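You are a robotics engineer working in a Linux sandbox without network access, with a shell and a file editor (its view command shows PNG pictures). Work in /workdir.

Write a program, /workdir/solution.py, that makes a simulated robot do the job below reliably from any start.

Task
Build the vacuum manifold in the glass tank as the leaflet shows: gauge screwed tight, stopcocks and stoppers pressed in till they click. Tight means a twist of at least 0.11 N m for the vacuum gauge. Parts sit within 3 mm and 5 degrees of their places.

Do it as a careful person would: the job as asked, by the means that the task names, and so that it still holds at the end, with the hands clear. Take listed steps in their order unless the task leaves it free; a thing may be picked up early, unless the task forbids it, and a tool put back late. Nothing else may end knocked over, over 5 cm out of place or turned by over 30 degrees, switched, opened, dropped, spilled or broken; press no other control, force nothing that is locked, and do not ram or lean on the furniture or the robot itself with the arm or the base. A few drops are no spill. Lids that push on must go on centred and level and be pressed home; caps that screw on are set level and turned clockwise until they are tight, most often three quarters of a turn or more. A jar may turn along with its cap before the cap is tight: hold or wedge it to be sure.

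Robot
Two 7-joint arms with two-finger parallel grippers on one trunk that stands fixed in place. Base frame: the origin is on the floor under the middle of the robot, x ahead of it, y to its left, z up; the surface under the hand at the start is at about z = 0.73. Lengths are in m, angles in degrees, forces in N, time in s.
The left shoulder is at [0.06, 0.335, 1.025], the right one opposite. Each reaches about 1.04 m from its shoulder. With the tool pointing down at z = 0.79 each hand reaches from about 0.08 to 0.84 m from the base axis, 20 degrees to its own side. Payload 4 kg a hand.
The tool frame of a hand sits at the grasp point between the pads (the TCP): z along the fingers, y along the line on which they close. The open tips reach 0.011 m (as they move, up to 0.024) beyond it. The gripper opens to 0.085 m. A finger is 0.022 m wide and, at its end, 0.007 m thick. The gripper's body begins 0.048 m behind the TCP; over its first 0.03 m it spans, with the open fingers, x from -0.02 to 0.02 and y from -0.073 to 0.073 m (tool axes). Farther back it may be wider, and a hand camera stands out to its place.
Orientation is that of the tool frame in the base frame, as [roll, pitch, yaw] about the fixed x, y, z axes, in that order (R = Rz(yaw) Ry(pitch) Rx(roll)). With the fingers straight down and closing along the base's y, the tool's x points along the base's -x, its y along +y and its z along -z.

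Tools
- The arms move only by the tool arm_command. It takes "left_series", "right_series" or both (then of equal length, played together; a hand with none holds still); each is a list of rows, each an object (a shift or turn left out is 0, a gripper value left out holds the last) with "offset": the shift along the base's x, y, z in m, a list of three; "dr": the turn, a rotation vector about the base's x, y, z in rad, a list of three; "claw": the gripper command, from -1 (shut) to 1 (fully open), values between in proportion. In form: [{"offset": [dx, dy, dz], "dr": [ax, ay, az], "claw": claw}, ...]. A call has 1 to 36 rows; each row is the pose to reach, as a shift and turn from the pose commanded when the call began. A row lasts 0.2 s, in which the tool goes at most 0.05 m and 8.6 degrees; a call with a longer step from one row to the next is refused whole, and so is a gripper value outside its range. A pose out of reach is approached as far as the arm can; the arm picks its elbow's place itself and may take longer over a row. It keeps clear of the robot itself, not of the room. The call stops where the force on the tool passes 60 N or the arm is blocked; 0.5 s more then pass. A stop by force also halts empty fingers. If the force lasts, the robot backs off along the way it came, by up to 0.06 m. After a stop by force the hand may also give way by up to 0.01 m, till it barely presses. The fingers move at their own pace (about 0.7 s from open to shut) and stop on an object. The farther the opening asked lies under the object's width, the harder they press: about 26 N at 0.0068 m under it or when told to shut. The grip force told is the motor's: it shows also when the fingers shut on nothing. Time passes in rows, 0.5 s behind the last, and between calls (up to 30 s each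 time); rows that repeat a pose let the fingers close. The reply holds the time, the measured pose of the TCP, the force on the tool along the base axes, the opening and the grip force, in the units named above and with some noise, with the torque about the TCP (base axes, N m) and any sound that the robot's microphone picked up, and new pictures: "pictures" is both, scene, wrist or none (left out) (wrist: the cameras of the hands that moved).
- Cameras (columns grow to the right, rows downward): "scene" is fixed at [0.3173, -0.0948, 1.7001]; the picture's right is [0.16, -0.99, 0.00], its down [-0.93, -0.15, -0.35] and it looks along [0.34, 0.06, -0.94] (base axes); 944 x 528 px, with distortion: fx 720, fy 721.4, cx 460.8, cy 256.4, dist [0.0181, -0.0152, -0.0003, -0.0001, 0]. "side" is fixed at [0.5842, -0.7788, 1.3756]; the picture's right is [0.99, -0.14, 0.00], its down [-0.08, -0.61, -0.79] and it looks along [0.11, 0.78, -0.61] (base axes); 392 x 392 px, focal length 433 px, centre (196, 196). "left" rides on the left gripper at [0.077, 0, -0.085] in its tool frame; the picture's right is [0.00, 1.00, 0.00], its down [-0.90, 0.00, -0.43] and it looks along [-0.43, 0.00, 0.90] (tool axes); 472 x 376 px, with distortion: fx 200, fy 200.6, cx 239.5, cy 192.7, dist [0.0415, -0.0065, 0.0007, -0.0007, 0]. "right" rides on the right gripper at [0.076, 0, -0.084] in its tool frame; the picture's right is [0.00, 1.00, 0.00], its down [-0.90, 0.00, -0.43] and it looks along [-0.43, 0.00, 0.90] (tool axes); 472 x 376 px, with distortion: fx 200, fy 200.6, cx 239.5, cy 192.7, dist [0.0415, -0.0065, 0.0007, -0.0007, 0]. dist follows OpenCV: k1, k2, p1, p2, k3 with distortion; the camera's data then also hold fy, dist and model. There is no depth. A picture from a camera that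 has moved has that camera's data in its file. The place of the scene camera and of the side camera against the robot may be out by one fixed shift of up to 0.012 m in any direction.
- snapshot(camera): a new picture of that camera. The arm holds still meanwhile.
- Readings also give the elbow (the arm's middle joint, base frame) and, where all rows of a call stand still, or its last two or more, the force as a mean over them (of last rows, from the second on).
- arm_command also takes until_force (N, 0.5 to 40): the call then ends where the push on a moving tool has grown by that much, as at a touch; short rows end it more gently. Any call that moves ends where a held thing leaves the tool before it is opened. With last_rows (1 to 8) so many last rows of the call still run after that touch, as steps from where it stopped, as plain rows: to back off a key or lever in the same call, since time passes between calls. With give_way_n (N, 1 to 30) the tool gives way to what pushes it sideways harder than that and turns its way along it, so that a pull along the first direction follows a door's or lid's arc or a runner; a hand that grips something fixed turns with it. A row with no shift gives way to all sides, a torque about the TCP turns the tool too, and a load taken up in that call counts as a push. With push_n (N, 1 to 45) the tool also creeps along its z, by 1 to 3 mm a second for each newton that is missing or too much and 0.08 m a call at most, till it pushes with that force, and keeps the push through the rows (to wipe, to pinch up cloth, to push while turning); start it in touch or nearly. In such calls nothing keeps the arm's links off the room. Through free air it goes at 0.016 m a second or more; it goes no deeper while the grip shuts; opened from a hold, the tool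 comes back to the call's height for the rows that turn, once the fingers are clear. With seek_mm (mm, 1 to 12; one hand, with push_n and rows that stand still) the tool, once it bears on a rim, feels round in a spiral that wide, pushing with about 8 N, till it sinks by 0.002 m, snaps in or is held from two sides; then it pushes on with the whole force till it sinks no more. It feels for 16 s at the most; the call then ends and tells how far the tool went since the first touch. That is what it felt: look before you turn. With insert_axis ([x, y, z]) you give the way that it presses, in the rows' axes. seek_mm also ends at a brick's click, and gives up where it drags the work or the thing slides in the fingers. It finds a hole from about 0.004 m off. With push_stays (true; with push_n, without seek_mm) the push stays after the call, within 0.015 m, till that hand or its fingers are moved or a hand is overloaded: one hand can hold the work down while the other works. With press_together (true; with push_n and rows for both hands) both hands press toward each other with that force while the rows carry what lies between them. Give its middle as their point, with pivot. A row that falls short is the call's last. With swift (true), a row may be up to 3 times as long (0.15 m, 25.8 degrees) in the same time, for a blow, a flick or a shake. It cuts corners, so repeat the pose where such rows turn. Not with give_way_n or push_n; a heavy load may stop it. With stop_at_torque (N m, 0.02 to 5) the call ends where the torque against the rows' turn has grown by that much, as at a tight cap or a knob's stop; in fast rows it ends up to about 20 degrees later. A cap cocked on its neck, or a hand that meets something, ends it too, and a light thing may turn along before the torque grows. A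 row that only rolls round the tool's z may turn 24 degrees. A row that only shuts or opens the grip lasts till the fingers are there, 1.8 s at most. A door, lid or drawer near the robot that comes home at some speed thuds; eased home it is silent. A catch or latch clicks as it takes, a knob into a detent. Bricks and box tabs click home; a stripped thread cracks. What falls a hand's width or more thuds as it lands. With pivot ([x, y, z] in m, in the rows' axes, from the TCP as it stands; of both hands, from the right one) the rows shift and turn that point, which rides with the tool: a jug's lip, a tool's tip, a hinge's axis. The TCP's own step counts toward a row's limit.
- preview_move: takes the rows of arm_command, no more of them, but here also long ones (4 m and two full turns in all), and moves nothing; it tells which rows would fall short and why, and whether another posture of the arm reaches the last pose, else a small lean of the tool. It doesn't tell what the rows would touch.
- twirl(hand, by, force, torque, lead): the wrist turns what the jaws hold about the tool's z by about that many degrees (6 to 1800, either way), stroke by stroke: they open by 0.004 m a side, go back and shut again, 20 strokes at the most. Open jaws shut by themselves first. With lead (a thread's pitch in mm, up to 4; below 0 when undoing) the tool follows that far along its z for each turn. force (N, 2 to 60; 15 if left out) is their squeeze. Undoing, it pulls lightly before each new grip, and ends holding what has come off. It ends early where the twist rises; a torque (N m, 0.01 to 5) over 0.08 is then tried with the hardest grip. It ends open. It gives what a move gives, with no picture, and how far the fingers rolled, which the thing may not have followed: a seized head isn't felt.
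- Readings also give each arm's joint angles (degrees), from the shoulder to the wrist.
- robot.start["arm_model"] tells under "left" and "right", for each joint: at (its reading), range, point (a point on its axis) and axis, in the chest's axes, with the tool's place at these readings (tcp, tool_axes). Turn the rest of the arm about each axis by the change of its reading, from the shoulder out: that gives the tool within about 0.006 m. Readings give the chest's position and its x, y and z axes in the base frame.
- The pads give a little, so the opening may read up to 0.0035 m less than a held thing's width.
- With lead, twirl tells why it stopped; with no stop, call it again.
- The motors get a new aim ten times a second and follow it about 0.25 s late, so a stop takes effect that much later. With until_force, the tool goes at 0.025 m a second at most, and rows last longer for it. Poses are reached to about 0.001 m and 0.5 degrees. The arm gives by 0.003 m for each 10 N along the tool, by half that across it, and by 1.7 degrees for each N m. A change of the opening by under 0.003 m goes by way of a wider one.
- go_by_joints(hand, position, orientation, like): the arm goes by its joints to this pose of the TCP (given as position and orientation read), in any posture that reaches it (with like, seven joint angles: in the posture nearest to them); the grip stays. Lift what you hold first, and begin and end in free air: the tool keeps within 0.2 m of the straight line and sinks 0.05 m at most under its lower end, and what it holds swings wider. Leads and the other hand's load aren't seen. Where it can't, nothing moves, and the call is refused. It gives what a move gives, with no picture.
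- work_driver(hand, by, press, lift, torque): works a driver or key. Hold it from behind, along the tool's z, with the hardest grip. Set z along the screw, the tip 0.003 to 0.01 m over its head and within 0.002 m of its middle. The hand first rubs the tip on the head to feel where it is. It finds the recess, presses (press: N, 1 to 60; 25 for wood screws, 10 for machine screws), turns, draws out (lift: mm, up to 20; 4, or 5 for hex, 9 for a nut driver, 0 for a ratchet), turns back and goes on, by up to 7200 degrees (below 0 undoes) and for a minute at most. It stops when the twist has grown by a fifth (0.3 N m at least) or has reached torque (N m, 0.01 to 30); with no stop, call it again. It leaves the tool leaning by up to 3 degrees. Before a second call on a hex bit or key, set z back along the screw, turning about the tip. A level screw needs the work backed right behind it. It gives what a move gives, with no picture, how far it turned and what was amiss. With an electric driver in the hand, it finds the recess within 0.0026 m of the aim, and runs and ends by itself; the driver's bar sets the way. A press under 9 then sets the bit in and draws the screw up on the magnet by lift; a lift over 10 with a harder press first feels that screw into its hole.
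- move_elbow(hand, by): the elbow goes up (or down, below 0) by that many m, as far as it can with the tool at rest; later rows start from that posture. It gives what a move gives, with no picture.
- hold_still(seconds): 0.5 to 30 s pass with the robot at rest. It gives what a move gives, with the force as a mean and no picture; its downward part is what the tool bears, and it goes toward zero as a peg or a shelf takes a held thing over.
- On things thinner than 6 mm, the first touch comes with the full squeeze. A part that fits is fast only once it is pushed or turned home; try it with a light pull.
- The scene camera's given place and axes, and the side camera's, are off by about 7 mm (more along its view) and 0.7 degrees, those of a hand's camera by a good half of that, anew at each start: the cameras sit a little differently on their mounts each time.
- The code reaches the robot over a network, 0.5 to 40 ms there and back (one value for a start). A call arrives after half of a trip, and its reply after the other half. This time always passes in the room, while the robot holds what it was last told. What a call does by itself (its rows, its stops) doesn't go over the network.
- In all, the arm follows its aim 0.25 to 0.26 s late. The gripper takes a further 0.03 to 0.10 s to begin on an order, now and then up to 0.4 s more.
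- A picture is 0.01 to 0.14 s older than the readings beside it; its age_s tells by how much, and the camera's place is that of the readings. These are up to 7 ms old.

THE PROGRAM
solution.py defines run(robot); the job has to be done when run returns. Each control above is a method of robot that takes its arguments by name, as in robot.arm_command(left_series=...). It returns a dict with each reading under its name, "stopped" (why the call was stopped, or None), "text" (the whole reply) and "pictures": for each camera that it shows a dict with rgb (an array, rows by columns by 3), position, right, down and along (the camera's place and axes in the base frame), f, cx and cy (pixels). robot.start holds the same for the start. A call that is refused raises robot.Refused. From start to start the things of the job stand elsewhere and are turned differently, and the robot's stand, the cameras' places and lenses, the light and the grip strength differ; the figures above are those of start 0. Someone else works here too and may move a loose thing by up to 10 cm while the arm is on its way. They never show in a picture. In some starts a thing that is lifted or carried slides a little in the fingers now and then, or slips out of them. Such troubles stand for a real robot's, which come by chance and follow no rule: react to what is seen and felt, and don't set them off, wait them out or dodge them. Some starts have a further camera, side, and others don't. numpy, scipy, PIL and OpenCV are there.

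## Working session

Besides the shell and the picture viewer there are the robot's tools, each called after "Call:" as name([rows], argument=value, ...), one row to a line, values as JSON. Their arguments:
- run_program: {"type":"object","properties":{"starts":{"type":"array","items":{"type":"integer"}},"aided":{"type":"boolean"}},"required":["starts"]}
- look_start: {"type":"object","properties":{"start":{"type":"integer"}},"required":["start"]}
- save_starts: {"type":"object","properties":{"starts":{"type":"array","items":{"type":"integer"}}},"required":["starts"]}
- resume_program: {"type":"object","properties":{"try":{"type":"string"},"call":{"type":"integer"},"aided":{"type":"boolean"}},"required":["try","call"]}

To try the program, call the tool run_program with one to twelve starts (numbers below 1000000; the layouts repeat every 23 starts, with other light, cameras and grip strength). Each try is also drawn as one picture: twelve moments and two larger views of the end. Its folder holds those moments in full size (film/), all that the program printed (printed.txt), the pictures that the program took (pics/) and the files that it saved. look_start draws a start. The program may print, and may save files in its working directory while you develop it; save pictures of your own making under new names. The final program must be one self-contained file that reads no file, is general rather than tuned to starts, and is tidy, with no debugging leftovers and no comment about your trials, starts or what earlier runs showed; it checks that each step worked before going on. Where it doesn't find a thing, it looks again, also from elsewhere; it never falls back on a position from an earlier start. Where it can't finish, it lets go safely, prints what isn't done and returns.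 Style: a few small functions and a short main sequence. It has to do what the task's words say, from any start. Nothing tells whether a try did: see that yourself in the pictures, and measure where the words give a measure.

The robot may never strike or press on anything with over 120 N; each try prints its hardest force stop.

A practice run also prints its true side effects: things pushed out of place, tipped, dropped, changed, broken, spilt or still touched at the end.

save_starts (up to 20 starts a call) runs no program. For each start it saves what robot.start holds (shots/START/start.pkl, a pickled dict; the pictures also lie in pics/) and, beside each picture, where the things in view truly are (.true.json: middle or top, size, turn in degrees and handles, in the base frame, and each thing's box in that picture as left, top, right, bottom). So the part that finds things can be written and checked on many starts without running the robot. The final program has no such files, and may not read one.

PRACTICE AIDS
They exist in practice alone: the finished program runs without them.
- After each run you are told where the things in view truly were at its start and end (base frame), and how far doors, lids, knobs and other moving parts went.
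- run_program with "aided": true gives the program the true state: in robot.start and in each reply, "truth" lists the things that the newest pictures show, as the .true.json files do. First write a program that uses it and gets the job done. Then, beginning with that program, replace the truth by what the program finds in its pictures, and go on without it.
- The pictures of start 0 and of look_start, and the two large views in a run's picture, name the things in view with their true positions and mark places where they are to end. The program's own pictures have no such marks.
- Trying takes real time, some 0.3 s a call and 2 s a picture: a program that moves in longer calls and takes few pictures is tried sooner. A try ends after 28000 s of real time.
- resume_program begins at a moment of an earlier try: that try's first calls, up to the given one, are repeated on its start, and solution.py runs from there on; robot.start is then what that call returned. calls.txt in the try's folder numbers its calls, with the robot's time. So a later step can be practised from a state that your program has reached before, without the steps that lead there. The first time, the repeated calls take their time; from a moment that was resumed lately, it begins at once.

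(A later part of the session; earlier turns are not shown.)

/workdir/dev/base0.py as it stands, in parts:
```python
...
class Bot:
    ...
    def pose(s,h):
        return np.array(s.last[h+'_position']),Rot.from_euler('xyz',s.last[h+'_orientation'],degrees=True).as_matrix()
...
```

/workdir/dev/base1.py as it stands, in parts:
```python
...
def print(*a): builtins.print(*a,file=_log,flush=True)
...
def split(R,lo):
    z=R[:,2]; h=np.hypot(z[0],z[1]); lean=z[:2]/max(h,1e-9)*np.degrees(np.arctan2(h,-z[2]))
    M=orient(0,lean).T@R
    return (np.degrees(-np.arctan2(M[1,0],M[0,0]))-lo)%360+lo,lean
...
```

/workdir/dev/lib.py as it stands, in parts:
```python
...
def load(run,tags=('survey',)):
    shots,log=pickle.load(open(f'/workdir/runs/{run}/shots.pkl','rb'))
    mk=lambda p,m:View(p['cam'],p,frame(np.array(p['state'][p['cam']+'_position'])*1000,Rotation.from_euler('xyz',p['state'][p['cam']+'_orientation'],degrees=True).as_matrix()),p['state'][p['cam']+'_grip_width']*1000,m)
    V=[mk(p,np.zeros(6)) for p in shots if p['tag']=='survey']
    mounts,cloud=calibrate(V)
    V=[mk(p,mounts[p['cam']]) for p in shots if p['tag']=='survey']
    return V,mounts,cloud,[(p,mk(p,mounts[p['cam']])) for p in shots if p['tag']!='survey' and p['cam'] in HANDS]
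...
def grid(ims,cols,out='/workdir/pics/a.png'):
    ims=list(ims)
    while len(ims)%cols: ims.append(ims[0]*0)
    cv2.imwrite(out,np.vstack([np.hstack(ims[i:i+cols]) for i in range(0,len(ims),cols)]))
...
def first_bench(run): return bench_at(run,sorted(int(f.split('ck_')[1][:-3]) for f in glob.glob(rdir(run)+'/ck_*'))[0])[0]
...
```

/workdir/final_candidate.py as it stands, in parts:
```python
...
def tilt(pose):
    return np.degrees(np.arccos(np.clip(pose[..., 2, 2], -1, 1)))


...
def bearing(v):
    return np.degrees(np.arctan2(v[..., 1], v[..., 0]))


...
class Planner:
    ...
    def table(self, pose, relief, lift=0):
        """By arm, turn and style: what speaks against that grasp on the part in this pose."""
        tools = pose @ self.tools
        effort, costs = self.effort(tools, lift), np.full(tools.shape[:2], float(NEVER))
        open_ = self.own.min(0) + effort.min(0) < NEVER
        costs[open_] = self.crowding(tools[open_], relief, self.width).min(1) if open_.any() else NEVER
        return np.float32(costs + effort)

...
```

Call:
run_program(starts=[157,158,159,160,161,162,163,164,165,166], aided=true)

```text
start 157: the program ran to its end; ended at 1264 s after 740 calls; force stops 0; side effects: none; picture: runs/053_start157/film.png
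truly, at the start (base frame, m): manifold tank middle [0.655, 0.027, 0.778], turned -90.0 degrees; collecting rack middle [0.508, 0.235, 0.77], turned -176.0 degrees; tank gasket middle [0.546, 0.034, 0.735], turned -86.0 degrees; manifold cover middle [0.516, -0.194, 0.739], turned -89.0 degrees; collecting tube middle [0.652, 0.306, 0.771], turned -90.0 degrees; orange cartridge middle [0.828, 0.281, 0.765], turned 22.0 degrees; collecting tube middle [0.652, 0.27, 0.771], turned -90.0 degrees; green cartridge middle [0.776, 0.33, 0.765], turned 91.0 degrees; collecting tube middle [0.652, 0.234, 0.771], turned -90.0 degrees; purple cartridge middle [0.741, 0.132, 0.739], turned -167.0 degrees; collecting tube middle [0.652, 0.198, 0.771], turned -90.0 degrees; yellow cartridge middle [0.751, 0.076, 0.765], turned -98.0 degrees; vacuum gauge middle [0.557, -0.01, 0.75], turned -102.0 degrees; stopcock middle [0.731, -0.018, 0.746], turned -80.0 degrees; cartridge stopper middle [0.583, -0.162, 0.739], turned 20.0 degrees; stopcock middle [0.71, 0.118, 0.74], turned -76.0 degrees
truly, at the end (base frame, m): manifold tank middle [0.655, 0.027, 0.778], turned -90.0 degrees; collecting rack middle [0.654, 0.026, 0.782], turned 90.0 degrees; tank gasket middle [0.655, 0.027, 0.825], turned 90.0 degrees; manifold cover middle [0.656, 0.028, 0.835], turned 90.0 degrees; collecting tube middle [0.654, -0.047, 0.783], turned 90.0 degrees; orange cartridge middle [0.656, 0.101, 0.893], turned -22.0 degrees; collecting tube middle [0.654, 0.067, 0.783], turned 0.0 degrees; green cartridge middle [0.655, 0.068, 0.893], turned 17.0 degrees; collecting tube middle [0.655, -0.014, 0.783], turned 15.0 degrees; purple cartridge middle [0.656, -0.012, 0.893], turned -157.0 degrees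; collecting tube middle [0.654, 0.099, 0.783], turned -91.0 degrees; yellow cartridge middle [0.656, -0.045, 0.893], turned -143.0 degrees; vacuum gauge middle [0.656, 0.028, 0.856], turned 108.0 degrees; stopcock middle [0.653, -0.012, 0.852], turned -89.0 degrees; cartridge stopper middle [0.655, 0.068, 0.931], turned -39.0 degrees; stopcock middle [0.653, -0.045, 0.852], turned -89.0 degrees
real 1158

start 158: the program ran to its end; ended at 1249 s after 772 calls; force stops 0; side effects: none; picture: runs/053_start158/film.png
truly, at the start (base frame, m): manifold tank middle [0.656, -0.013, 0.778], turned -45.0 degrees; collecting rack middle [0.398, 0.034, 0.77], turned 152.0 degrees; tank gasket middle [0.552, -0.123, 0.735], turned -41.0 degrees; manifold cover middle [0.726, -0.31, 0.739], turned 151.0 degrees; collecting tube middle [0.457, 0.182, 0.771], turned -45.0 degrees; orange cartridge middle [0.443, 0.216, 0.765], turned 61.0 degrees; collecting tube middle [0.482, 0.157, 0.771], turned -45.0 degrees; green cartridge middle [0.672, 0.114, 0.765], turned 83.0 degrees; collecting tube middle [0.508, 0.132, 0.771], turned -45.0 degrees; purple cartridge middle [0.431, 0.118, 0.765], turned 52.0 degrees; collecting tube middle [0.533, 0.106, 0.771], turned -45.0 degrees; yellow cartridge middle [0.593, 0.27, 0.765], turned -98.0 degrees; vacuum gauge middle [0.625, -0.115, 0.75], turned -159.0 degrees; stopcock middle [0.951, -0.085, 0.746], turned 28.0 degrees; cartridge stopper middle [0.479, 0.073, 0.739], turned 133.0 degrees; stopcock middle [0.71, 0.086, 0.746], turned -147.0 degrees
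truly, at the end (base frame, m): manifold tank middle [0.656, -0.013, 0.778], turned -45.0 degrees; collecting rack middle [0.656, -0.014, 0.782], turned 135.0 degrees; tank gasket middle [0.656, -0.012, 0.825], turned 135.0 degrees; manifold cover middle [0.656, -0.011, 0.835], turned -45.0 degrees; collecting tube middle [0.684, -0.041, 0.783], turned 67.0 degrees; orange cartridge middle [0.605, 0.04, 0.893], turned -164.0 degrees; collecting tube middle [0.604, 0.038, 0.783], turned -35.0 degrees; green cartridge middle [0.628, 0.017, 0.893], turned -172.0 degrees; collecting tube middle [0.628, 0.015, 0.783], turned -81.0 degrees; purple cartridge middle [0.684, -0.04, 0.893], turned 3.0 degrees; collecting tube middle [0.709, -0.065, 0.783], turned 135.0 degrees; yellow cartridge middle [0.707, -0.063, 0.893], turned -112.0 degrees; vacuum gauge middle [0.656, -0.011, 0.856], turned 156.0 degrees; stopcock middle [0.706, -0.065, 0.852], turned -46.0 degrees; cartridge stopper middle [0.605, 0.04, 0.931], turned -93.0 degrees; stopcock middle [0.626, 0.015, 0.852], turned -45.0 degrees
real 1174

start 159: the program ran to its end; ended at 1059 s after 624 calls; force stops 0; side effects: none; picture: runs/053_start159/film.png
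truly, at the start (base frame, m): manifold tank middle [0.652, 0.117, 0.778], turned -90.0 degrees; collecting rack middle [0.513, 0.414, 0.77], turned 13.0 degrees; tank gasket middle [0.511, 0.111, 0.735], turned -89.0 degrees; manifold cover middle [0.512, -0.098, 0.739], turned -88.0 degrees; collecting tube middle [0.652, 0.406, 0.771], turned -90.0 degrees; orange cartridge middle [0.749, -0.002, 0.765], turned 89.0 degrees; collecting tube middle [0.652, 0.37, 0.771], turned -90.0 degrees; green cartridge middle [0.727, 0.182, 0.765], turned 79.0 degrees; collecting tube middle [0.652, 0.334, 0.771], turned -90.0 degrees; purple cartridge middle [0.51, 0.261, 0.765], turned 148.0 degrees; collecting tube middle [0.652, 0.298, 0.771], turned -90.0 degrees; yellow cartridge middle [0.792, 0.379, 0.765], turned 46.0 degrees; vacuum gauge middle [0.869, -0.15, 0.75], turned 13.0 degrees; stopcock middle [0.687, -0.207, 0.746], turned -95.0 degrees; cartridge stopper middle [0.504, 0.131, 0.739], turned -2.0 degrees; stopcock middle [0.451, -0.113, 0.746], turned 37.0 degrees
truly, at the end (base frame, m): manifold tank middle [0.652, 0.117, 0.778], turned -90.0 degrees; collecting rack middle [0.653, 0.118, 0.782], turned 90.0 degrees; tank gasket middle [0.652, 0.117, 0.825], turned -90.0 degrees; manifold cover middle [0.651, 0.117, 0.835], turned -90.0 degrees; collecting tube middle [0.654, 0.045, 0.783], turned 91.0 degrees; orange cartridge middle [0.651, 0.19, 0.893], turned 15.0 degrees; green cartridge middle [0.651, 0.157, 0.893], turned -10.0 degrees; purple cartridge middle [0.651, 0.077, 0.893], turned -123.0 degrees; yellow cartridge middle [0.651, 0.044, 0.893], turned -29.0 degrees; vacuum gauge middle [0.651, 0.117, 0.856], turned 59.0 degrees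; stopcock middle [0.649, 0.044, 0.852], turned -92.0 degrees; cartridge stopper middle [0.651, 0.157, 0.931], turned 59.0 degrees; stopcock middle [0.648, 0.157, 0.852], turned -90.0 degrees; cartridge stopper middle [0.651, 0.077, 0.931], turned 20.0 degrees; stopcock middle [0.648, 0.19, 0.852], turned -90.0 degrees; cartridge stopper middle [0.651, 0.044, 0.931], turned 148.0 degrees
real 992

start 160: the program ran to its end; ended at 1133 s after 682 calls; force stops 0; side effects: none; picture: runs/053_start160/film.png
truly, at the start (base frame, m): manifold tank middle [0.653, -0.037, 0.778], turned -57.0 degrees; collecting rack middle [0.386, 0.046, 0.77], turned 153.0 degrees; tank gasket middle [0.561, -0.108, 0.735], turned -45.0 degrees; manifold cover middle [0.718, -0.265, 0.739], turned -45.0 degrees; collecting tube middle [0.457, 0.182, 0.771], turned -45.0 degrees; orange cartridge middle [0.488, 0.06, 0.765], turned -77.0 degrees; collecting tube middle [0.482, 0.157, 0.771], turned -45.0 degrees; green cartridge middle [0.545, 0.298, 0.765], turned -145.0 degrees; collecting tube middle [0.508, 0.132, 0.771], turned -45.0 degrees; purple cartridge middle [0.62, 0.179, 0.765], turned 77.0 degrees; collecting tube middle [0.533, 0.106, 0.771], turned -45.0 degrees; yellow cartridge middle [0.432, -0.093, 0.765], turned -107.0 degrees; vacuum gauge middle [0.584, -0.209, 0.75], turned 114.0 degrees; stopcock middle [0.789, -0.007, 0.746], turned -112.0 degrees; cartridge stopper middle [0.733, -0.196, 0.739], turned 30.0 degrees; stopcock middle [0.477, -0.115, 0.746], turned -120.0 degrees
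truly, at the end (base frame, m): manifold tank middle [0.653, -0.037, 0.778], turned -57.0 degrees; collecting rack middle [0.654, -0.035, 0.782], turned 123.0 degrees; tank gasket middle [0.652, -0.037, 0.825], turned 124.0 degrees; manifold cover middle [0.652, -0.036, 0.835], turned 124.0 degrees; collecting tube middle [0.676, -0.069, 0.783], turned -167.0 degrees; orange cartridge middle [0.612, 0.024, 0.893], turned 62.0 degrees; collecting tube middle [0.631, -0.002, 0.783], turned 49.0 degrees; green cartridge middle [0.63, -0.003, 0.893], turned -82.0 degrees; collecting tube middle [0.694, -0.096, 0.783], turned 124.0 degrees; purple cartridge middle [0.674, -0.069, 0.893], turned 22.0 degrees; collecting tube middle [0.613, 0.026, 0.783], turned -57.0 degrees; yellow cartridge middle [0.693, -0.097, 0.893], turned 108.0 degrees; vacuum gauge middle [0.652, -0.036, 0.856], turned 178.0 degrees; stopcock middle [0.672, -0.071, 0.852], turned -56.0 degrees; cartridge stopper middle [0.63, -0.003, 0.931], turned 64.0 degrees; stopcock middle [0.609, 0.023, 0.852], turned -56.0 degrees
real 1070

start 161: the program ran to its end; ended at 1188 s after 752 calls; force stops 0; side effects: none; picture: runs/053_start161/film.png
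truly, at the start (base frame, m): manifold tank middle [0.643, -0.024, 0.778], turned -98.0 degrees; collecting rack middle [0.502, 0.2, 0.77], turned -99.0 degrees; tank gasket middle [0.523, -0.017, 0.735], turned -91.0 degrees; manifold cover middle [0.526, -0.246, 0.739], turned -91.0 degrees; collecting tube middle [0.641, 0.254, 0.771], turned -90.0 degrees; orange cartridge middle [0.572, 0.192, 0.765], turned -163.0 degrees; collecting tube middle [0.641, 0.218, 0.771], turned -90.0 degrees; green cartridge middle [0.799, 0.278, 0.765], turned 44.0 degrees; collecting tube middle [0.64, 0.182, 0.771], turned -90.0 degrees; purple cartridge middle [0.743, -0.041, 0.765], turned -9.0 degrees; collecting tube middle [0.64, 0.146, 0.771], turned -90.0 degrees; yellow cartridge middle [0.746, 0.095, 0.765], turned 1.0 degrees; vacuum gauge middle [0.71, -0.398, 0.75], turned 113.0 degrees; stopcock middle [0.467, -0.216, 0.746], turned 11.0 degrees; cartridge stopper middle [0.466, -0.136, 0.739], turned 100.0 degrees; stopcock middle [0.739, -0.089, 0.746], turned 108.0 degrees
truly, at the end (base frame, m): manifold tank middle [0.643, -0.023, 0.778], turned -98.0 degrees; collecting rack middle [0.643, -0.024, 0.782], turned 82.0 degrees; tank gasket middle [0.642, -0.024, 0.825], turned 82.0 degrees; manifold cover middle [0.642, -0.024, 0.835], turned -98.0 degrees; collecting tube middle [0.649, 0.015, 0.783], turned 171.0 degrees; orange cartridge middle [0.652, 0.048, 0.893], turned 157.0 degrees; collecting tube middle [0.637, -0.064, 0.783], turned -5.0 degrees; green cartridge middle [0.648, 0.016, 0.893], turned -39.0 degrees; collecting tube middle [0.654, 0.048, 0.783], turned 82.0 degrees; purple cartridge middle [0.636, -0.063, 0.893], turned -17.0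 degrees; collecting tube middle [0.632, -0.097, 0.783], turned -36.0 degrees; yellow cartridge middle [0.631, -0.096, 0.893], turned -52.0 degrees; vacuum gauge middle [0.642, -0.024, 0.856], turned 77.0 degrees; stopcock middle [0.65, 0.049, 0.852], turned -100.0 degrees; cartridge stopper middle [0.648, 0.016, 0.931], turned 61.0 degrees; stopcock middle [0.633, -0.063, 0.852], turned -96.0 degrees
real 1058

start 162: the program ran to its end; ended at 1041 s after 637 calls; force stops 0; side effects: none; picture: runs/053_start162/film.png
truly, at the start (base frame, m): manifold tank middle [0.686, 0.151, 0.778], turned -92.0 degrees; collecting rack middle [0.573, 0.335, 0.77], turned -95.0 degrees; tank gasket middle [0.569, 0.095, 0.735], turned -90.0 degrees; manifold cover middle [0.545, -0.13, 0.739], turned -81.0 degrees; collecting tube middle [0.725, 0.409, 0.771], turned -86.0 degrees; orange cartridge middle [0.487, 0.406, 0.765], turned 49.0 degrees; collecting tube middle [0.728, 0.373, 0.771], turned -86.0 degrees; green cartridge middle [0.66, 0.404, 0.765], turned -149.0 degrees; collecting tube middle [0.73, 0.337, 0.771], turned -86.0 degrees; purple cartridge middle [0.502, 0.256, 0.765], turned -135.0 degrees; collecting tube middle [0.733, 0.301, 0.771], turned -86.0 degrees; yellow cartridge middle [0.507, 0.354, 0.765], turned -130.0 degrees; vacuum gauge middle [0.871, -0.144, 0.75], turned 31.0 degrees; stopcock middle [0.803, 0.15, 0.746], turned -99.0 degrees; cartridge stopper middle [0.562, 0.08, 0.739], turned 23.0 degrees; stopcock middle [0.665, -0.002, 0.746], turned -18.0 degrees
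truly, at the end (base frame, m): manifold tank middle [0.686, 0.151, 0.778], turned -92.0 degrees; collecting rack middle [0.687, 0.151, 0.782], turned -92.0 degrees; tank gasket middle [0.686, 0.152, 0.825], turned 88.0 degrees; manifold cover middle [0.686, 0.152, 0.835], turned 88.0 degrees; collecting tube middle [0.685, 0.077, 0.783], turned 88.0 degrees; orange cartridge middle [0.688, 0.225, 0.893], turned 107.0 degrees; collecting tube middle [0.689, 0.224, 0.783], turned 89.0 degrees; green cartridge middle [0.687, 0.192, 0.893], turned -122.0 degrees; collecting tube middle [0.689, 0.19, 0.783], turned -2.0 degrees; purple cartridge middle [0.684, 0.112, 0.893], turned -47.0 degrees; collecting tube middle [0.686, 0.111, 0.783], turned 52.0 degrees; yellow cartridge middle [0.682, 0.079, 0.893], turned -71.0 degrees; vacuum gauge middle [0.686, 0.152, 0.856], turned 48.0 degrees; stopcock middle [0.68, 0.079, 0.852], turned -92.0 degrees; cartridge stopper middle [0.687, 0.192, 0.931], turned -69.0 degrees; stopcock middle [0.684, 0.192, 0.852], turned -93.0 degrees
real 963

start 163: the program ran to its end; ended at 966 s after 621 calls; force stops 0; side effects: none; picture: runs/053_start163/film.png
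truly, at the start (base frame, m): manifold tank middle [0.654, 0.044, 0.778], turned -86.0 degrees; collecting rack middle [0.489, 0.234, 0.77], turned -90.0 degrees; tank gasket middle [0.534, 0.022, 0.735], turned -99.0 degrees; manifold cover middle [0.52, -0.195, 0.739], turned -90.0 degrees; collecting tube middle [0.645, 0.301, 0.771], turned -87.0 degrees; orange cartridge middle [0.859, 0.315, 0.765], turned 148.0 degrees; collecting tube middle [0.647, 0.265, 0.771], turned -87.0 degrees; green cartridge middle [0.794, 0.317, 0.765], turned 107.0 degrees; collecting tube middle [0.649, 0.229, 0.771], turned -87.0 degrees; purple cartridge middle [0.553, 0.25, 0.765], turned 173.0 degrees; collecting tube middle [0.65, 0.193, 0.771], turned -87.0 degrees; yellow cartridge middle [0.588, 0.302, 0.765], turned -115.0 degrees; vacuum gauge middle [0.604, -0.313, 0.75], turned -97.0 degrees; stopcock middle [0.765, -0.311, 0.746], turned 65.0 degrees; cartridge stopper middle [0.549, 0.159, 0.739], turned -149.0 degrees; stopcock middle [0.817, -0.213, 0.746], turned 176.0 degrees
truly, at the end (base frame, m): manifold tank middle [0.654, 0.044, 0.778], turned -86.0 degrees; collecting rack middle [0.655, 0.044, 0.782], turned 94.0 degrees; tank gasket middle [0.654, 0.044, 0.825], turned -86.0 degrees; manifold cover middle [0.654, 0.044, 0.835], turned -86.0 degrees; collecting tube middle [0.66, -0.03, 0.783], turned 94.0 degrees; orange cartridge middle [0.649, 0.117, 0.893], turned 91.0 degrees; green cartridge middle [0.651, 0.084, 0.893], turned 37.0 degrees; collecting tube middle [0.652, 0.083, 0.783], turned 5.0 degrees; purple cartridge middle [0.656, 0.004, 0.893], turned -63.0 degrees; collecting tube middle [0.65, 0.117, 0.783], turned -85.0 degrees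; yellow cartridge middle [0.658, -0.028, 0.893], turned -50.0 degrees; vacuum gauge middle [0.654, 0.044, 0.856], turned -19.0 degrees; stopcock middle [0.654, 0.004, 0.852], turned -89.0 degrees; cartridge stopper middle [0.649, 0.117, 0.931], turned -160.0 degrees; stopcock middle [0.656, -0.029, 0.852], turned -86.0 degrees; cartridge stopper middle [0.656, 0.004, 0.931], turned -48.0 degrees
real 934

start 164: the program ran to its end; ended at 6898 s after 4496 calls; force stops 0; side effects: none; picture: runs/053_start164/film.png
truly, at the start (base frame, m): manifold tank middle [0.662, 0.069, 0.778], turned -52.0 degrees; collecting rack middle [0.403, 0.112, 0.77], turned 82.0 degrees; tank gasket middle [0.566, -0.011, 0.735], turned -39.0 degrees; manifold cover middle [0.718, -0.194, 0.739], turned -45.0 degrees; collecting tube middle [0.462, 0.245, 0.771], turned -46.0 degrees; orange cartridge middle [0.529, 0.337, 0.765], turned 175.0 degrees; collecting tube middle [0.487, 0.219, 0.771], turned -46.0 degrees; green cartridge middle [0.46, 0.326, 0.765], turned -144.0 degrees; collecting tube middle [0.512, 0.193, 0.771], turned -46.0 degrees; purple cartridge middle [0.595, 0.39, 0.765], turned 104.0 degrees; collecting tube middle [0.537, 0.167, 0.771], turned -46.0 degrees; yellow cartridge middle [0.669, 0.19, 0.765], turned 122.0 degrees; vacuum gauge middle [0.816, -0.183, 0.75], turned -136.0 degrees; stopcock middle [0.855, 0.02, 0.746], turned -153.0 degrees; cartridge stopper middle [0.542, -0.14, 0.739], turned 7.0 degrees; stopcock middle [0.51, -0.087, 0.746], turned -155.0 degrees
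truly, at the end (base frame, m): manifold tank middle [0.68, 0.044, 0.778], turned -53.0 degrees; collecting rack middle [0.679, 0.044, 0.782], turned -53.0 degrees; tank gasket middle [0.68, 0.044, 0.825], turned -53.0 degrees; manifold cover middle [0.68, 0.045, 0.835], turned -54.0 degrees; collecting tube middle [0.703, 0.012, 0.783], turned -158.0 degrees; orange cartridge middle [0.529, 0.337, 0.765], turned 175.0 degrees; collecting tube middle [0.655, 0.076, 0.783], turned -142.0 degrees; green cartridge middle [0.46, 0.326, 0.765], turned -144.0 degrees; collecting tube middle [0.724, -0.015, 0.783], turned -35.0 degrees; purple cartridge middle [0.595, 0.39, 0.765], turned 104.0 degrees; collecting tube middle [0.635, 0.102, 0.783], turned -54.0 degrees; yellow cartridge middle [0.669, 0.19, 0.765], turned 122.0 degrees; vacuum gauge middle [0.68, 0.045, 0.856], turned -115.0 degrees; stopcock middle [0.634, 0.102, 0.852], turned -53.0 degrees; cartridge stopper middle [0.542, -0.14, 0.739], turned 7.0 degrees; stopcock middle [0.721, -0.015, 0.852], turned -56.0 degrees
Not sure: a stopcock does not show clearly in its place, nor anywhere else.
Not sure: the lever of a stopcock does not show clearly.
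Not sure: a stopcock does not show clearly in its place, nor anywhere else.
Not sure: a stopcock does not show clearly in its place, nor anywhere else.
Not finished: there is no way to take the orange to its place. Not done: orange, green, purple, yellow, stopper, stopper, stopper, stopper
real 5219

start 165: the program ran to its end; ended at 1318 s after 783 calls; force stops 0; side effects: none; picture: runs/053_start165/film.png
truly, at the start (base frame, m): manifold tank middle [0.703, 0.084, 0.778], turned -91.0 degrees; collecting rack middle [0.559, 0.297, 0.77], turned -78.0 degrees; tank gasket middle [0.558, 0.093, 0.735], turned -94.0 degrees; manifold cover middle [0.57, -0.145, 0.739], turned -90.0 degrees; collecting tube middle [0.729, 0.353, 0.771], turned -99.0 degrees; orange cartridge middle [0.927, 0.336, 0.765], turned 146.0 degrees; collecting tube middle [0.723, 0.317, 0.771], turned -99.0 degrees; green cartridge middle [0.472, 0.308, 0.765], turned 40.0 degrees; collecting tube middle [0.718, 0.282, 0.771], turned -99.0 degrees; purple cartridge middle [0.628, 0.324, 0.765], turned -61.0 degrees; collecting tube middle [0.712, 0.246, 0.771], turned -99.0 degrees; yellow cartridge middle [0.623, 0.119, 0.765], turned -99.0 degrees; vacuum gauge middle [0.64, -0.141, 0.746], turned -80.0 degrees; stopcock middle [0.794, -0.004, 0.746], turned -46.0 degrees; cartridge stopper middle [0.617, 0.039, 0.739], turned 43.0 degrees; stopcock middle [0.513, -0.22, 0.746], turned 28.0 degrees
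truly, at the end (base frame, m): manifold tank middle [0.688, 0.111, 0.778], turned -98.0 degrees; collecting rack middle [0.687, 0.113, 0.782], turned -98.0 degrees; tank gasket middle [0.688, 0.112, 0.825], turned 82.0 degrees; manifold cover middle [0.688, 0.112, 0.835], turned -98.0 degrees; collecting tube middle [0.682, 0.074, 0.783], turned -94.0 degrees; orange cartridge middle [0.697, 0.184, 0.893], turned 64.0 degrees; collecting tube middle [0.692, 0.153, 0.783], turned 172.0 degrees; green cartridge middle [0.693, 0.151, 0.893], turned 63.0 degrees; collecting tube middle [0.677, 0.041, 0.783], turned -104.0 degrees; purple cartridge middle [0.682, 0.072, 0.893], turned 48.0 degrees; collecting tube middle [0.697, 0.186, 0.783], turned 81.0 degrees; yellow cartridge middle [0.678, 0.039, 0.893], turned 178.0 degrees; vacuum gauge middle [0.688, 0.112, 0.856], turned -176.0 degrees; stopcock middle [0.69, 0.152, 0.852], turned -98.0 degrees; cartridge stopper middle [0.678, 0.039, 0.931], turned -40.0 degrees; stopcock middle [0.675, 0.04, 0.852], turned -97.0 degrees
real 1231

start 166: the program ran to its end; ended at 1206 s after 773 calls; force stops 0; side effects: none; picture: runs/053_start166/film.png
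truly, at the start (base frame, m): manifold tank middle [0.705, 0.027, 0.778], turned -90.0 degrees; collecting rack middle [0.563, 0.248, 0.77], turned 75.0 degrees; tank gasket middle [0.554, 0.025, 0.735], turned -94.0 degrees; manifold cover middle [0.584, -0.183, 0.739], turned -90.0 degrees; collecting tube middle [0.723, 0.284, 0.771], turned -91.0 degrees; orange cartridge middle [0.644, 0.293, 0.765], turned 46.0 degrees; collecting tube middle [0.723, 0.248, 0.771], turned -91.0 degrees; green cartridge middle [0.809, 0.113, 0.765], turned 28.0 degrees; collecting tube middle [0.722, 0.212, 0.771], turned -91.0 degrees; purple cartridge middle [0.8, -0.062, 0.765], turned -9.0 degrees; collecting tube middle [0.722, 0.176, 0.771], turned -91.0 degrees; yellow cartridge middle [0.797, 0.361, 0.738], turned -5.0 degrees; vacuum gauge middle [0.605, -0.017, 0.75], turned 41.0 degrees; stopcock middle [0.69, -0.177, 0.753], turned -179.0 degrees; cartridge stopper middle [0.797, 0.047, 0.739], turned 137.0 degrees; stopcock middle [0.867, -0.245, 0.746], turned 57.0 degrees
truly, at the end (base frame, m): manifold tank middle [0.705, 0.027, 0.778], turned -90.0 degrees; collecting rack middle [0.706, 0.028, 0.782], turned -90.0 degrees; tank gasket middle [0.705, 0.027, 0.825], turned -90.0 degrees; manifold cover middle [0.704, 0.027, 0.835], turned -90.0 degrees; collecting tube middle [0.706, 0.101, 0.783], turned -107.0 degrees; orange cartridge middle [0.704, 0.1, 0.893], turned 166.0 degrees; collecting tube middle [0.706, 0.069, 0.783], turned -19.0 degrees; green cartridge middle [0.704, 0.067, 0.893], turned -47.0 degrees; collecting tube middle [0.706, -0.012, 0.783], turned -45.0 degrees; purple cartridge middle [0.705, -0.013, 0.893], turned 7.0 degrees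; collecting tube middle [0.707, -0.045, 0.783], turned -75.0 degrees; yellow cartridge middle [0.705, -0.047, 0.893], turned -38.0 degrees; vacuum gauge middle [0.704, 0.027, 0.856], turned 43.0 degrees; stopcock middle [0.701, 0.067, 0.852], turned -89.0 degrees; cartridge stopper middle [0.704, 0.1, 0.931], turned 77.0 degrees; stopcock middle [0.702, -0.046, 0.852], turned -89.0 degrees
real 1105
```

```bash
cd /workdir; cp dev/tidy_052.py solution.py; grep -E "MOVE|placed|TROUBLE|found|heard" runs/053_start164/log.txt | cut -c1-175 | sed -n '22,110p'
```

```text
[132 231]    found tube [462.5 244.3 771. ] 0 0.54 None T[-0.5  0.7  0. ] tilt 0
[132 231]    found tube [512.4 192.5 771. ] 0 0.51 None T[-0.4  0.5  0. ] tilt 0
[132 231]    found stopcock [808.7  46.1 746.5] 0 0.42 None T?
[226 371] MOVE rack [403.  112.3 769.8] 0 left 0.9 lean 0 open 36 36 to seat
[234 406] TROUBLE the tank was not where it had been
[247 421]    found tank [680.1  44.  778. ] 0 0.88 [ 17.9 -24.4   0. ] T[-0.1 -0.   0. ] tilt 0 dyaw -0.1
[247 421]    found stopcock [808.6  46.4 746.5] 0 0.89 None T?
[283 468]    found tube stand [519.9 225.4 743.5] 0 0.62 None 
[353 564]    placed rack 0.68 True [0.4 0.2 0. ] [ 0.   0.  -0.2] T[-0.4 -0.2  0.2] tilt 0 dyaw 0.0
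[354 564] MOVE tube [537.4 166.5 771. ] 0 left 8.1 lean 0 open 38 27 to seat
[356 576] TROUBLE the tube stand was not where it had been
[419 669]    found tube [960.1  65.5 738. ] 94 0.53 None T?
[480 766]    found tube stand [520.2 225.5 743.5] 0 0.61 None 
[480 766]    found tube [537.3 166.9 771. ] 0 0.66 None T[-0.3  0.1  0. ] tilt 0
[480 766]    found tube [462.2 244.8 771. ] 0 0.63 None T[-0.2  0.2  0. ] tilt 0
[480 766]    found tube [487.1 218.9 771. ] 0 0.61 None T[-0.1  0.1  0. ] tilt 0
[481 766] MOVE tube [537.3 166.9 771. ] 0 left 8.1 lean 0 open 38 27 to seat
[486 783] TROUBLE the fingers met something on their way to the tube
[616 972] TROUBLE there is no way to take the tube to its place
[732 1138] TROUBLE no tube was found
[773 1208]    found tube [1003.5  109.7  737.3] 92 0.45 None T?
[832 1283]    found tube stand [520.1 225.3 743.5] 0 0.63 None 
[832 1283]    found tube [462.2 244.7 771. ] 0 0.68 [-514.9  161.6   -5.2] T[-0.2  0.3  0. ] tilt 0
[832 1283]    found tube [537.1 166.6 771. ] 0 0.62 None T[-0.1  0.4  0. ] tilt 0
[832 1283]    found tube [996.7 102.4 736.8] 91 0.52 None T?
[832 1283]    found tube [487.1 218.7 771. ] 0 0.5 None T[-0.1  0.3  0. ] tilt 0
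[833 1283] MOVE tube [537.1 166.6 771. ] 0 left 8.1 lean 0 open 38 27 to seat
[838 1298] TROUBLE the fingers met something on their way to the tube
[957 1455]    found tube stand [520.2 225.5 743.5] 0 0.55 None 
[957 1455]    found tube [537.1 166.7 771. ] 0 0.53 None T[-0.1  0.3  0. ] tilt 0
[957 1455]    found tube [487.4 218.9 771. ] 0 0.51 None T[-0.4  0.1  0. ] tilt 0
[957 1455]    found tube [512.3 192.9 771. ] 0 0.45 None T[-0.3  0.1  0. ] tilt 0
[971 1485] MOVE tube [537.1 166.7 771. ] 0 left 8.1 lean 0 open 38 27 to seat
[973 1491] TROUBLE the tube was not where it had been
[1102 1678]    found tube stand [520.  225.3 743.5] 0 0.59 None 
[1102 1678]    found tube [537.2 166.6 771. ] 0 0.54 None T[-0.2  0.4  0. ] tilt 0
[1102 1678]    found tube [512.3 192.6 771. ] 0 0.53 None T[-0.3  0.4  0. ] tilt 0
[1103 1678] MOVE tube [537.2 166.6 771. ] 0 left 8.1 lean 0 open 38 27 to seat
[1125 1717] MOVE tube [512.3 192.6 771. ] 0 left 12.3 lean 16 open 38 27 to seat
[1139 1746] TROUBLE the stopcock was not where it had been
[1149 1763]    found stopcock [808.8  46.6 746.5] 0 0.89 [0.2 0.2 0. ] T?
[1246 1886]    found orange [1119.1 -438.3  764.9] 0 0.43 None T?
[1258 1913] TROUBLE there is no way to move the orange aside
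[1258 1913] TROUBLE there is no way to move the orange aside
[1258 1913] TROUBLE there is no way to move the orange aside
[1258 1913] TROUBLE there is no way to move the orange aside
[1259 1913] MOVE tube [487.4 218.9 771. ] 0 left 2.1 lean 0 open 38 38 to seat
[1264 1926] TROUBLE the fingers met something on their way to the tube
[1392 2096] TROUBLE there is no way to take the tube to its place
[1450 2181]    found tube stand [519.9 225.5 743.5] 0 0.62 None 
[1514 2284]    found tube [462.4 244.9 771. ] 0 0.63 None T[-0.4  0.1  0. ] tilt 0
[1514 2284]    found tube [487.3 218.8 771. ] 0 0.53 None T[-0.3  0.2  0. ] tilt 0
[1517 2297] MOVE tube [487.3 218.8 771. ] 0 left 2.1 lean 0 open 38 38 to seat
[1538 2325] MOVE tube [462.4 244.9 771. ] 0 left 4.6 lean 8 open 38 38 to seat
[1548 2346] TROUBLE the stopcock was not where it had been
[1558 2360]    found stopcock [808.7  46.6 746.5] 0 0.88 [-0.1 -0.   0. ] T?
[1574 2388]    found stopcock [808.9  46.8 746.5] 0 0.87 [0.2 0.2 0. ] T?
[1674 2514]    found orange [1123.9 -433.6  764.9] 0 0.47 None T?
[1686 2543] TROUBLE there is no way to move the orange aside
[1686 2543] TROUBLE there is no way to move the orange aside
[1686 2543] TROUBLE there is no way to move the orange aside
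[1686 2543] TROUBLE there is no way to move the orange aside
[1687 2543] MOVE gasket [566.1 -10.6 735.5] 0 left 1.2 lean 0 open 82 82 to seat
[1712 2592]    placed gasket 0.65 True [-0.3 -0.   0. ] [0.  0.  0.2] T[ 0.   0.5 -0.5] tilt 0 dyaw 0.4
[1713 2592] MOVE cover [ 717.6 -194.6  739. ] 0 left 11.7 lean 16 open 82 82 to seat
[1715 2594] TROUBLE the cover was not where it had been
[1773 2679]    found stopper [ 722.8 -292.   739.3] 0 0.58 None T?
[1773 2679]    found gauge [ 816.3 -183.9  750. ] 0 0.48 None T[-0.3  0.9  0. ] tilt 0
[1789 2723]    found gauge [ 816.1 -183.4  750. ] 0 0.82 [-0.2  0.5  0. ] T[-0.1  0.4  0. ] tilt 0
[1789 2723]    found stopcock [ 745.  -122.   746.5] 180 0.51 None T?
[1852 2818]    found cover [ 717.7 -194.6  739. ] 0 0.74 None T[0.3 0.6 0. ] tilt 0 dyaw 0.0
[1867 2841]    found stopcock [ 745.1 -122.   746.5] 0 0.83 [  0.2   0.  -33. ] T?
[1870 2847] MOVE stopper [684.7 -81.6 739.3] 0 right 5.5 lean 0 open 39.8 39.8 to (None, array([521.8,   6.3, 730. ]), 0)
[1890 2880] MOVE cover [ 717.7 -194.6  739. ] 0 left 11.7 lean 16 open 82 82 to seat
[1892 2886] TROUBLE the cover was not where it had been
[1945 2959]    found stopper [ 723.3 -292.1  739.3] 0 0.44 None T?
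[1962 3003]    found stopper [ 723.4 -291.6  739.3] 0 0.76 [0.1 0.5 0. ] T?
[2029 3093]    found cover [ 717.5 -194.5  739. ] 0 0.77 None T[0.5 0.5 0. ] tilt 0 dyaw -0.0
[2029 3093]    found stopcock [ 745.  -121.9  746.5] 0 0.93 None T?
[2029 3093]    found gauge [ 815.8 -183.3  750. ] 0 0.74 None T[0.2 0.3 0. ] tilt 0
[2031 3117] MOVE cover [ 717.5 -194.5  739. ] 0 left 11.7 lean 16 open 82 82 to seat
[2033 3122] TROUBLE the cover was not where it had been
[2089 3193]    found stopper [746.2  26.9 742.5] 92 0.45 None T?
[2165 3313]    found cover [ 717.5 -194.5  739. ] 0 0.82 None T[0.5 0.5 0. ] tilt 0 dyaw -0.1
[2165 3313]    found stopcock [ 744.9 -122.2  746.5] 0 0.85 None T?
[2165 3313]    found stopper [ 723.5 -291.4  739.3] 0 0.75 None T?
[2165 3313]    found gauge [ 815.8 -183.5  750. ] 0 0.73 None T[0.2 0.5 0. ] tilt 0
[2167 3340] MOVE cover [ 717.5 -194.5  739. ] 0 left 11.7 lean 16 open 82 82 to seat
[2169 3345] TROUBLE the cover was not where it had been
```

View /workdir/runs/053_start164/film.png

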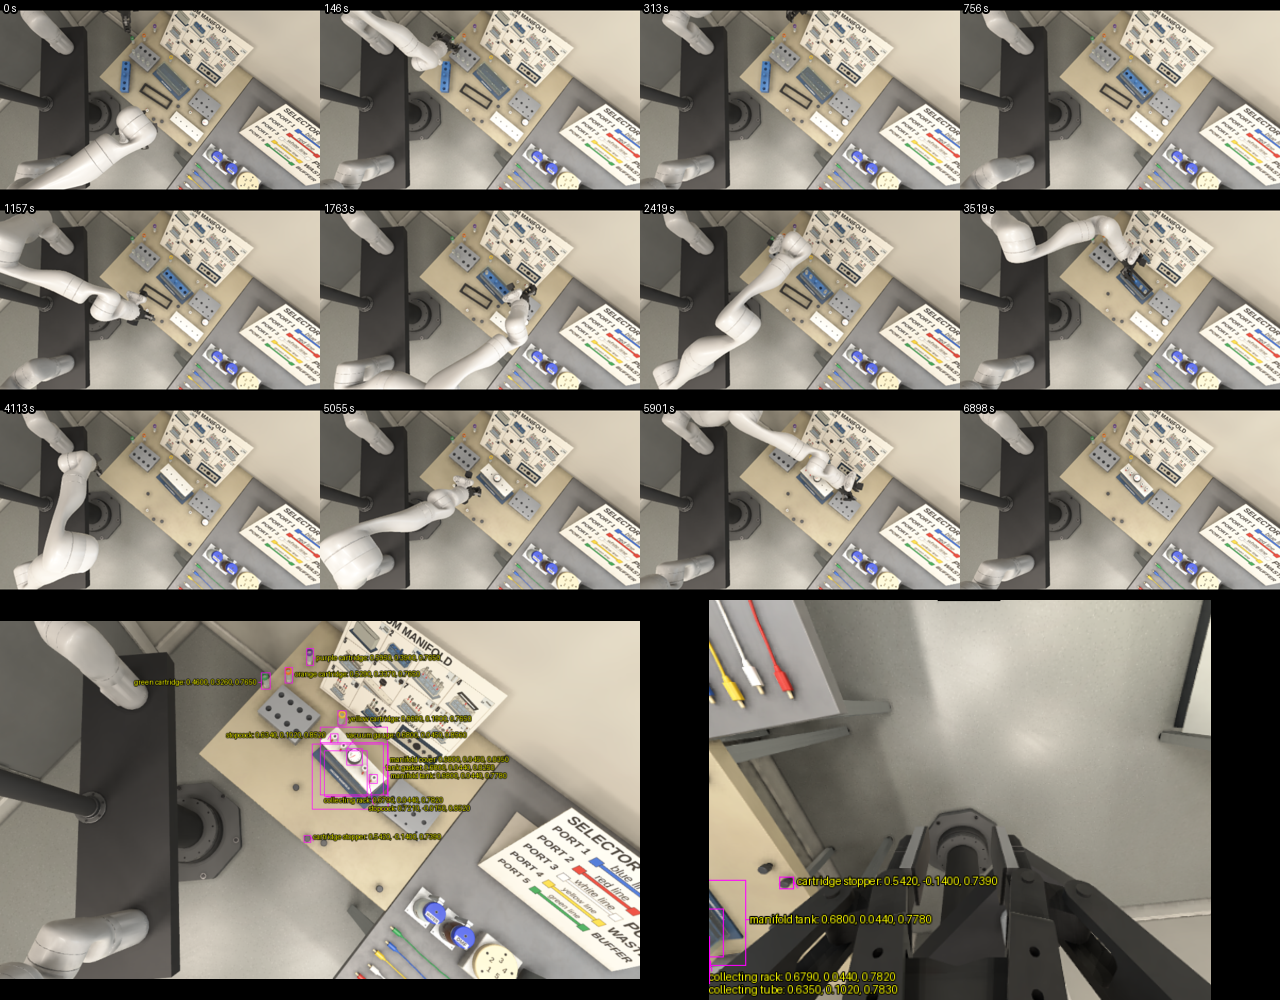

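```bash
cd /workdir; grep -E "mounts|found|TROUBLE|preview" runs/053_start164/log.txt | cut -c1-175 | sed -n '1,32p'; grep -h mounts runs/053_start16[0-6]/log.txt; cd dev; cat > t93.py <<'E'
from lib import *
f=open('/workdir/runs/053_start164/shots.seq','rb'); S=[pickle.load(f) for _ in range(24)]
b=first_bench('053_start164')
L=b.things[0]; print('leaflet',L.pose[:3,3],bearing(L.pose[:3,0]),tilt(L.pose),'table',L.table[:3,3],bearing(L.table[:3,0]))
print([(a.camera.mount,a.camera.tone) for a in b.arms])
grid([cv2.resize(cv2.imdecode(p['rgb'],1),(354,282)) for p in S[:12]],4)
E
python3 t93.py
```

```text
[56 80]    found gasket [566.3 -10.6 735.5] 0 0.71 None T[-0.3 -0.4 -0.5] tilt 0 dyaw -0.2
[56 80]    found cover [ 717.7 -194.6  739. ] 0 0.67 None T[0.3 0.6 0. ] tilt 0 dyaw 0.1
[56 80]    found parts stand [833.2 -84.2 737.5] 0 0.62 None 
[56 80]    found stopper [ 723.3 -291.2  739.3] 0 0.88 None T?
[56 80]    found stopper [684.6 -81.4 739.3] 0 0.82 None T?
[56 80]    found stopcock [511.2 -89.7 746.5] 0 0.8 None T[ 0.   0.2 -0.5] tilt 0 dyaw -0.7
[56 80]    found stopper [ 586.  -156.6  739.3] 0 0.79 None T?
[56 80]    found stopper [ 541.8 -140.3  739.3] 0 0.76 None T[ 0.2  0.3 -0.3] tilt 0
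[56 80]    found stopcock [ 744.8 -122.1  746.5] 0 0.88 None T?
[56 80]    found gauge [ 815.7 -183.7  750. ] 0 0.69 None T[0.3 0.7 0. ] tilt 0
[56 80]    found yellow [528.2 337.1 764.9] 0 0.46 None T?
[56 80]    found green [459.5 325.7 764.9] 0 0.4 None T[0.5 0.3 0.1] tilt 0
[56 80] mounts [-3.9  3.7  2.7  0.3 -0.  -0.2] [1.6 4.1 2.6 0.4 0.1 0.2]
[70 137]    found yellow [529.  336.1 764.9] 0 0.61 [ 0.8 -1.   0. ] T?
[90 176]    found green [460.5 325.5 764.9] 0 0.55 [ 0.9 -0.3  0. ] T[-0.5  0.5  0.1] tilt 0
[129 224]   preview left hand would fall short: row 34, 35, 36 (row 34: the arm would meet the robot's body; short by 0.029 m and 9.0 degrees; no clear posture reaches the las
[132 231]    found rack [403.  112.3 769.8] 0 0.78 None T[ 0.  -0.3  0.2] tilt 0 dyaw -0.1
[132 231]    found tank [662.2  68.5 778. ] 0 0.75 None T?
[132 231]    found tube stand [520.1 225.2 743.5] 0 0.55 None 
[132 231]    found purple [595.3 389.5 764.9] 0 0.64 None T[-0.3  0.5  0.1] tilt 0
[132 231]    found stopcock [855.7  17.8 746.5] 0 0.74 None T[ 0.5 -0.2 -0.5] tilt 0 dyaw 0.3
[132 231]    found tube [537.4 166.5 771. ] 0 0.56 None T[-0.4  0.5  0. ] tilt 0
[132 231]    found tube [487.4 218.3 771. ] 0 0.55 None T[-0.4  0.7  0. ] tilt 0
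[132 231]    found tube [462.5 244.3 771. ] 0 0.54 None T[-0.5  0.7  0. ] tilt 0
[132 231]    found tube [512.4 192.5 771. ] 0 0.51 None T[-0.4  0.5  0. ] tilt 0
[132 231]    found stopcock [808.7  46.1 746.5] 0 0.42 None T?
[234 406] TROUBLE the tank was not where it had been
[247 421]    found tank [680.1  44.  778. ] 0 0.88 [ 17.9 -24.4   0. ] T[-0.1 -0.   0. ] tilt 0 dyaw -0.1
[247 421]    found stopcock [808.6  46.4 746.5] 0 0.89 None T?
[283 468]    found tube stand [519.9 225.4 743.5] 0 0.62 None 
[356 576] TROUBLE the tube stand was not where it had been
[419 669]    found tube [960.1  65.5 738. ] 94 0.53 None T?
[60 87] mounts [ 1.5  2.3  1.9 -0.1  0.1  0.2] [ 3.   3.4  1.  -0.1  0.1  0.6]
[53 71] mounts [-4.3  3.2  0.4  0.4  0.3  0.2] [-1.1 -4.1  1.5 -0.1  0.1 -0.1]
[57 82] mounts [ 0.6 -0.9  0.5  0.   0.1 -0.1] [-4.2 -4.4 -0.6 -0.  -0.2  0.3]
[58 87] mounts [ 1.2 -0.5 -0.4 -0.2  0.   0.1] [ 4.6 -0.4 -4.3  0.2 -0.   0.3]
[56 80] mounts [-3.9  3.7  2.7  0.3 -0.  -0.2] [1.6 4.1 2.6 0.4 0.1 0.2]
[54 74] mounts [-1.2 -2.4 -1.8  0.   0.3 -0.1] [ 1.1 -1.9  1.7 -0.2  0.3  0.2]
[59 84] mounts [-1.8 -0.8 -5.6 -0.3  0.1  0.6] [-0.3  6.7  4.6  0.1 -0.1 -0.1]
leaflet [766.2 151.4 730. ] -45.68104720191063 58.58475404420966 table [749.23 151.6  730.  ] -44.68104720191062
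[(array([-3.89,  3.68,  2.74,  0.26, -0.04, -0.15]), array([5.55, 0.  , 0.  ], dtype=float32)), (array([1.56, 4.12, 2.63, 0.36, 0.13, 0.19]), array([5.07, 0.28, 0.06], dtype=float32))]
```

View /workdir/pics/a.png

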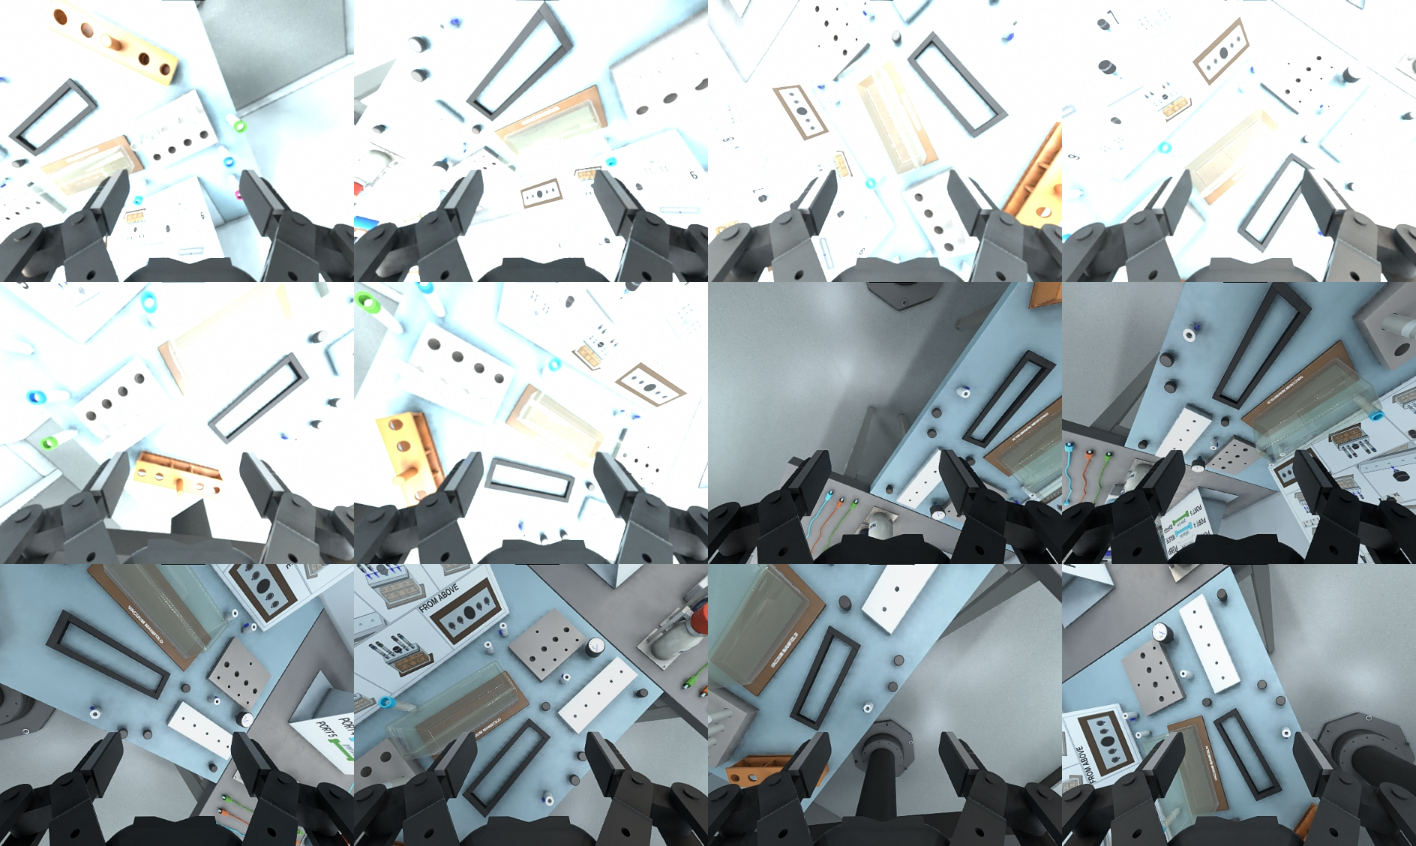

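```bash
cd /workdir; python3 - <<'E'
import glob,cv2,numpy as np,re
rows={}
for r in sorted(glob.glob('runs/0[2-5]*_start*')):
    n=int(r.split('start')[1])
    if n in rows: continue
    out=[]
    for h in ('left','right'):
        fs=sorted(glob.glob(f'{r}/pics/*_{h}.png'),key=lambda f:int(f.split('/')[-1].split('_')[0]))
        if len(fs)<4: break
        a=cv2.imread(fs[0]); b=[cv2.imread(f) for f in fs[2:5]]
        out.append((int(a.mean()),int(np.median(a)),int(np.mean([np.median(x[:250].max(-1)) for x in b])),round(float(np.mean([(x[:250].max(-1)>250).mean() for x in b])),2)))
    if len(out)==2: rows[n]=out
print(len(rows))
for n,o in sorted(rows.items(),key=lambda kv:-max(kv[1][0][2],kv[1][1][2]))[:14]: print(n,o)
print('darkest')
for n,o in sorted(rows.items(),key=lambda kv:min(kv[1][0][2],kv[1][1][2]))[:6]: print(n,o)
ims=[cv2.imread(f'runs/053_start164/pics/000_{h}.png') for h in ('left','right')]
fs=sorted(glob.glob('runs/053_start164/pics/*_left.png'),key=lambda f:int(f.split('/')[-1].split('_')[0]))
ims+=[cv2.imread(fs[i]) for i in (20,130,260,400,500,600,700)]
cv2.imwrite('pics/a.png',np.vstack([np.hstack(ims[i:i+3]) for i in (0,3,6)]))
E
```

```text
72
164 [(218, 254, 255, 0.88), (129, 147, 160, 0.0)]
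69 [(129, 126, 208, 0.27), (133, 139, 162, 0.02)]
22 [(127, 133, 197, 0.19), (122, 136, 145, 0.0)]
64 [(128, 133, 186, 0.07), (129, 138, 171, 0.03)]
117 [(119, 121, 186, 0.06), (138, 143, 178, 0.07)]
137 [(133, 146, 186, 0.08), (136, 154, 171, 0.03)]
16 [(120, 118, 185, 0.15), (121, 125, 166, 0.04)]
162 [(112, 116, 172, 0.05), (143, 148, 183, 0.1)]
163 [(132, 142, 183, 0.11), (143, 150, 160, 0.0)]
8 [(123, 128, 182, 0.03), (115, 117, 162, 0.02)]
89 [(126, 134, 179, 0.06), (120, 137, 144, 0.0)]
116 [(106, 109, 177, 0.1), (116, 118, 159, 0.03)]
146 [(120, 124, 177, 0.01), (135, 142, 165, 0.01)]
152 [(124, 128, 167, 0.0), (127, 131, 177, 0.07)]
darkest
1 [(83, 85, 121, 0.0), (96, 92, 112, 0.0)]
144 [(102, 103, 158, 0.0), (94, 97, 121, 0.0)]
6 [(93, 97, 155, 0.0), (108, 109, 126, 0.0)]
153 [(94, 97, 126, 0.0), (111, 116, 138, 0.01)]
19 [(106, 105, 134, 0.0), (105, 111, 127, 0.0)]
143 [(98, 101, 156, 0.03), (104, 106, 128, 0.0)]
```

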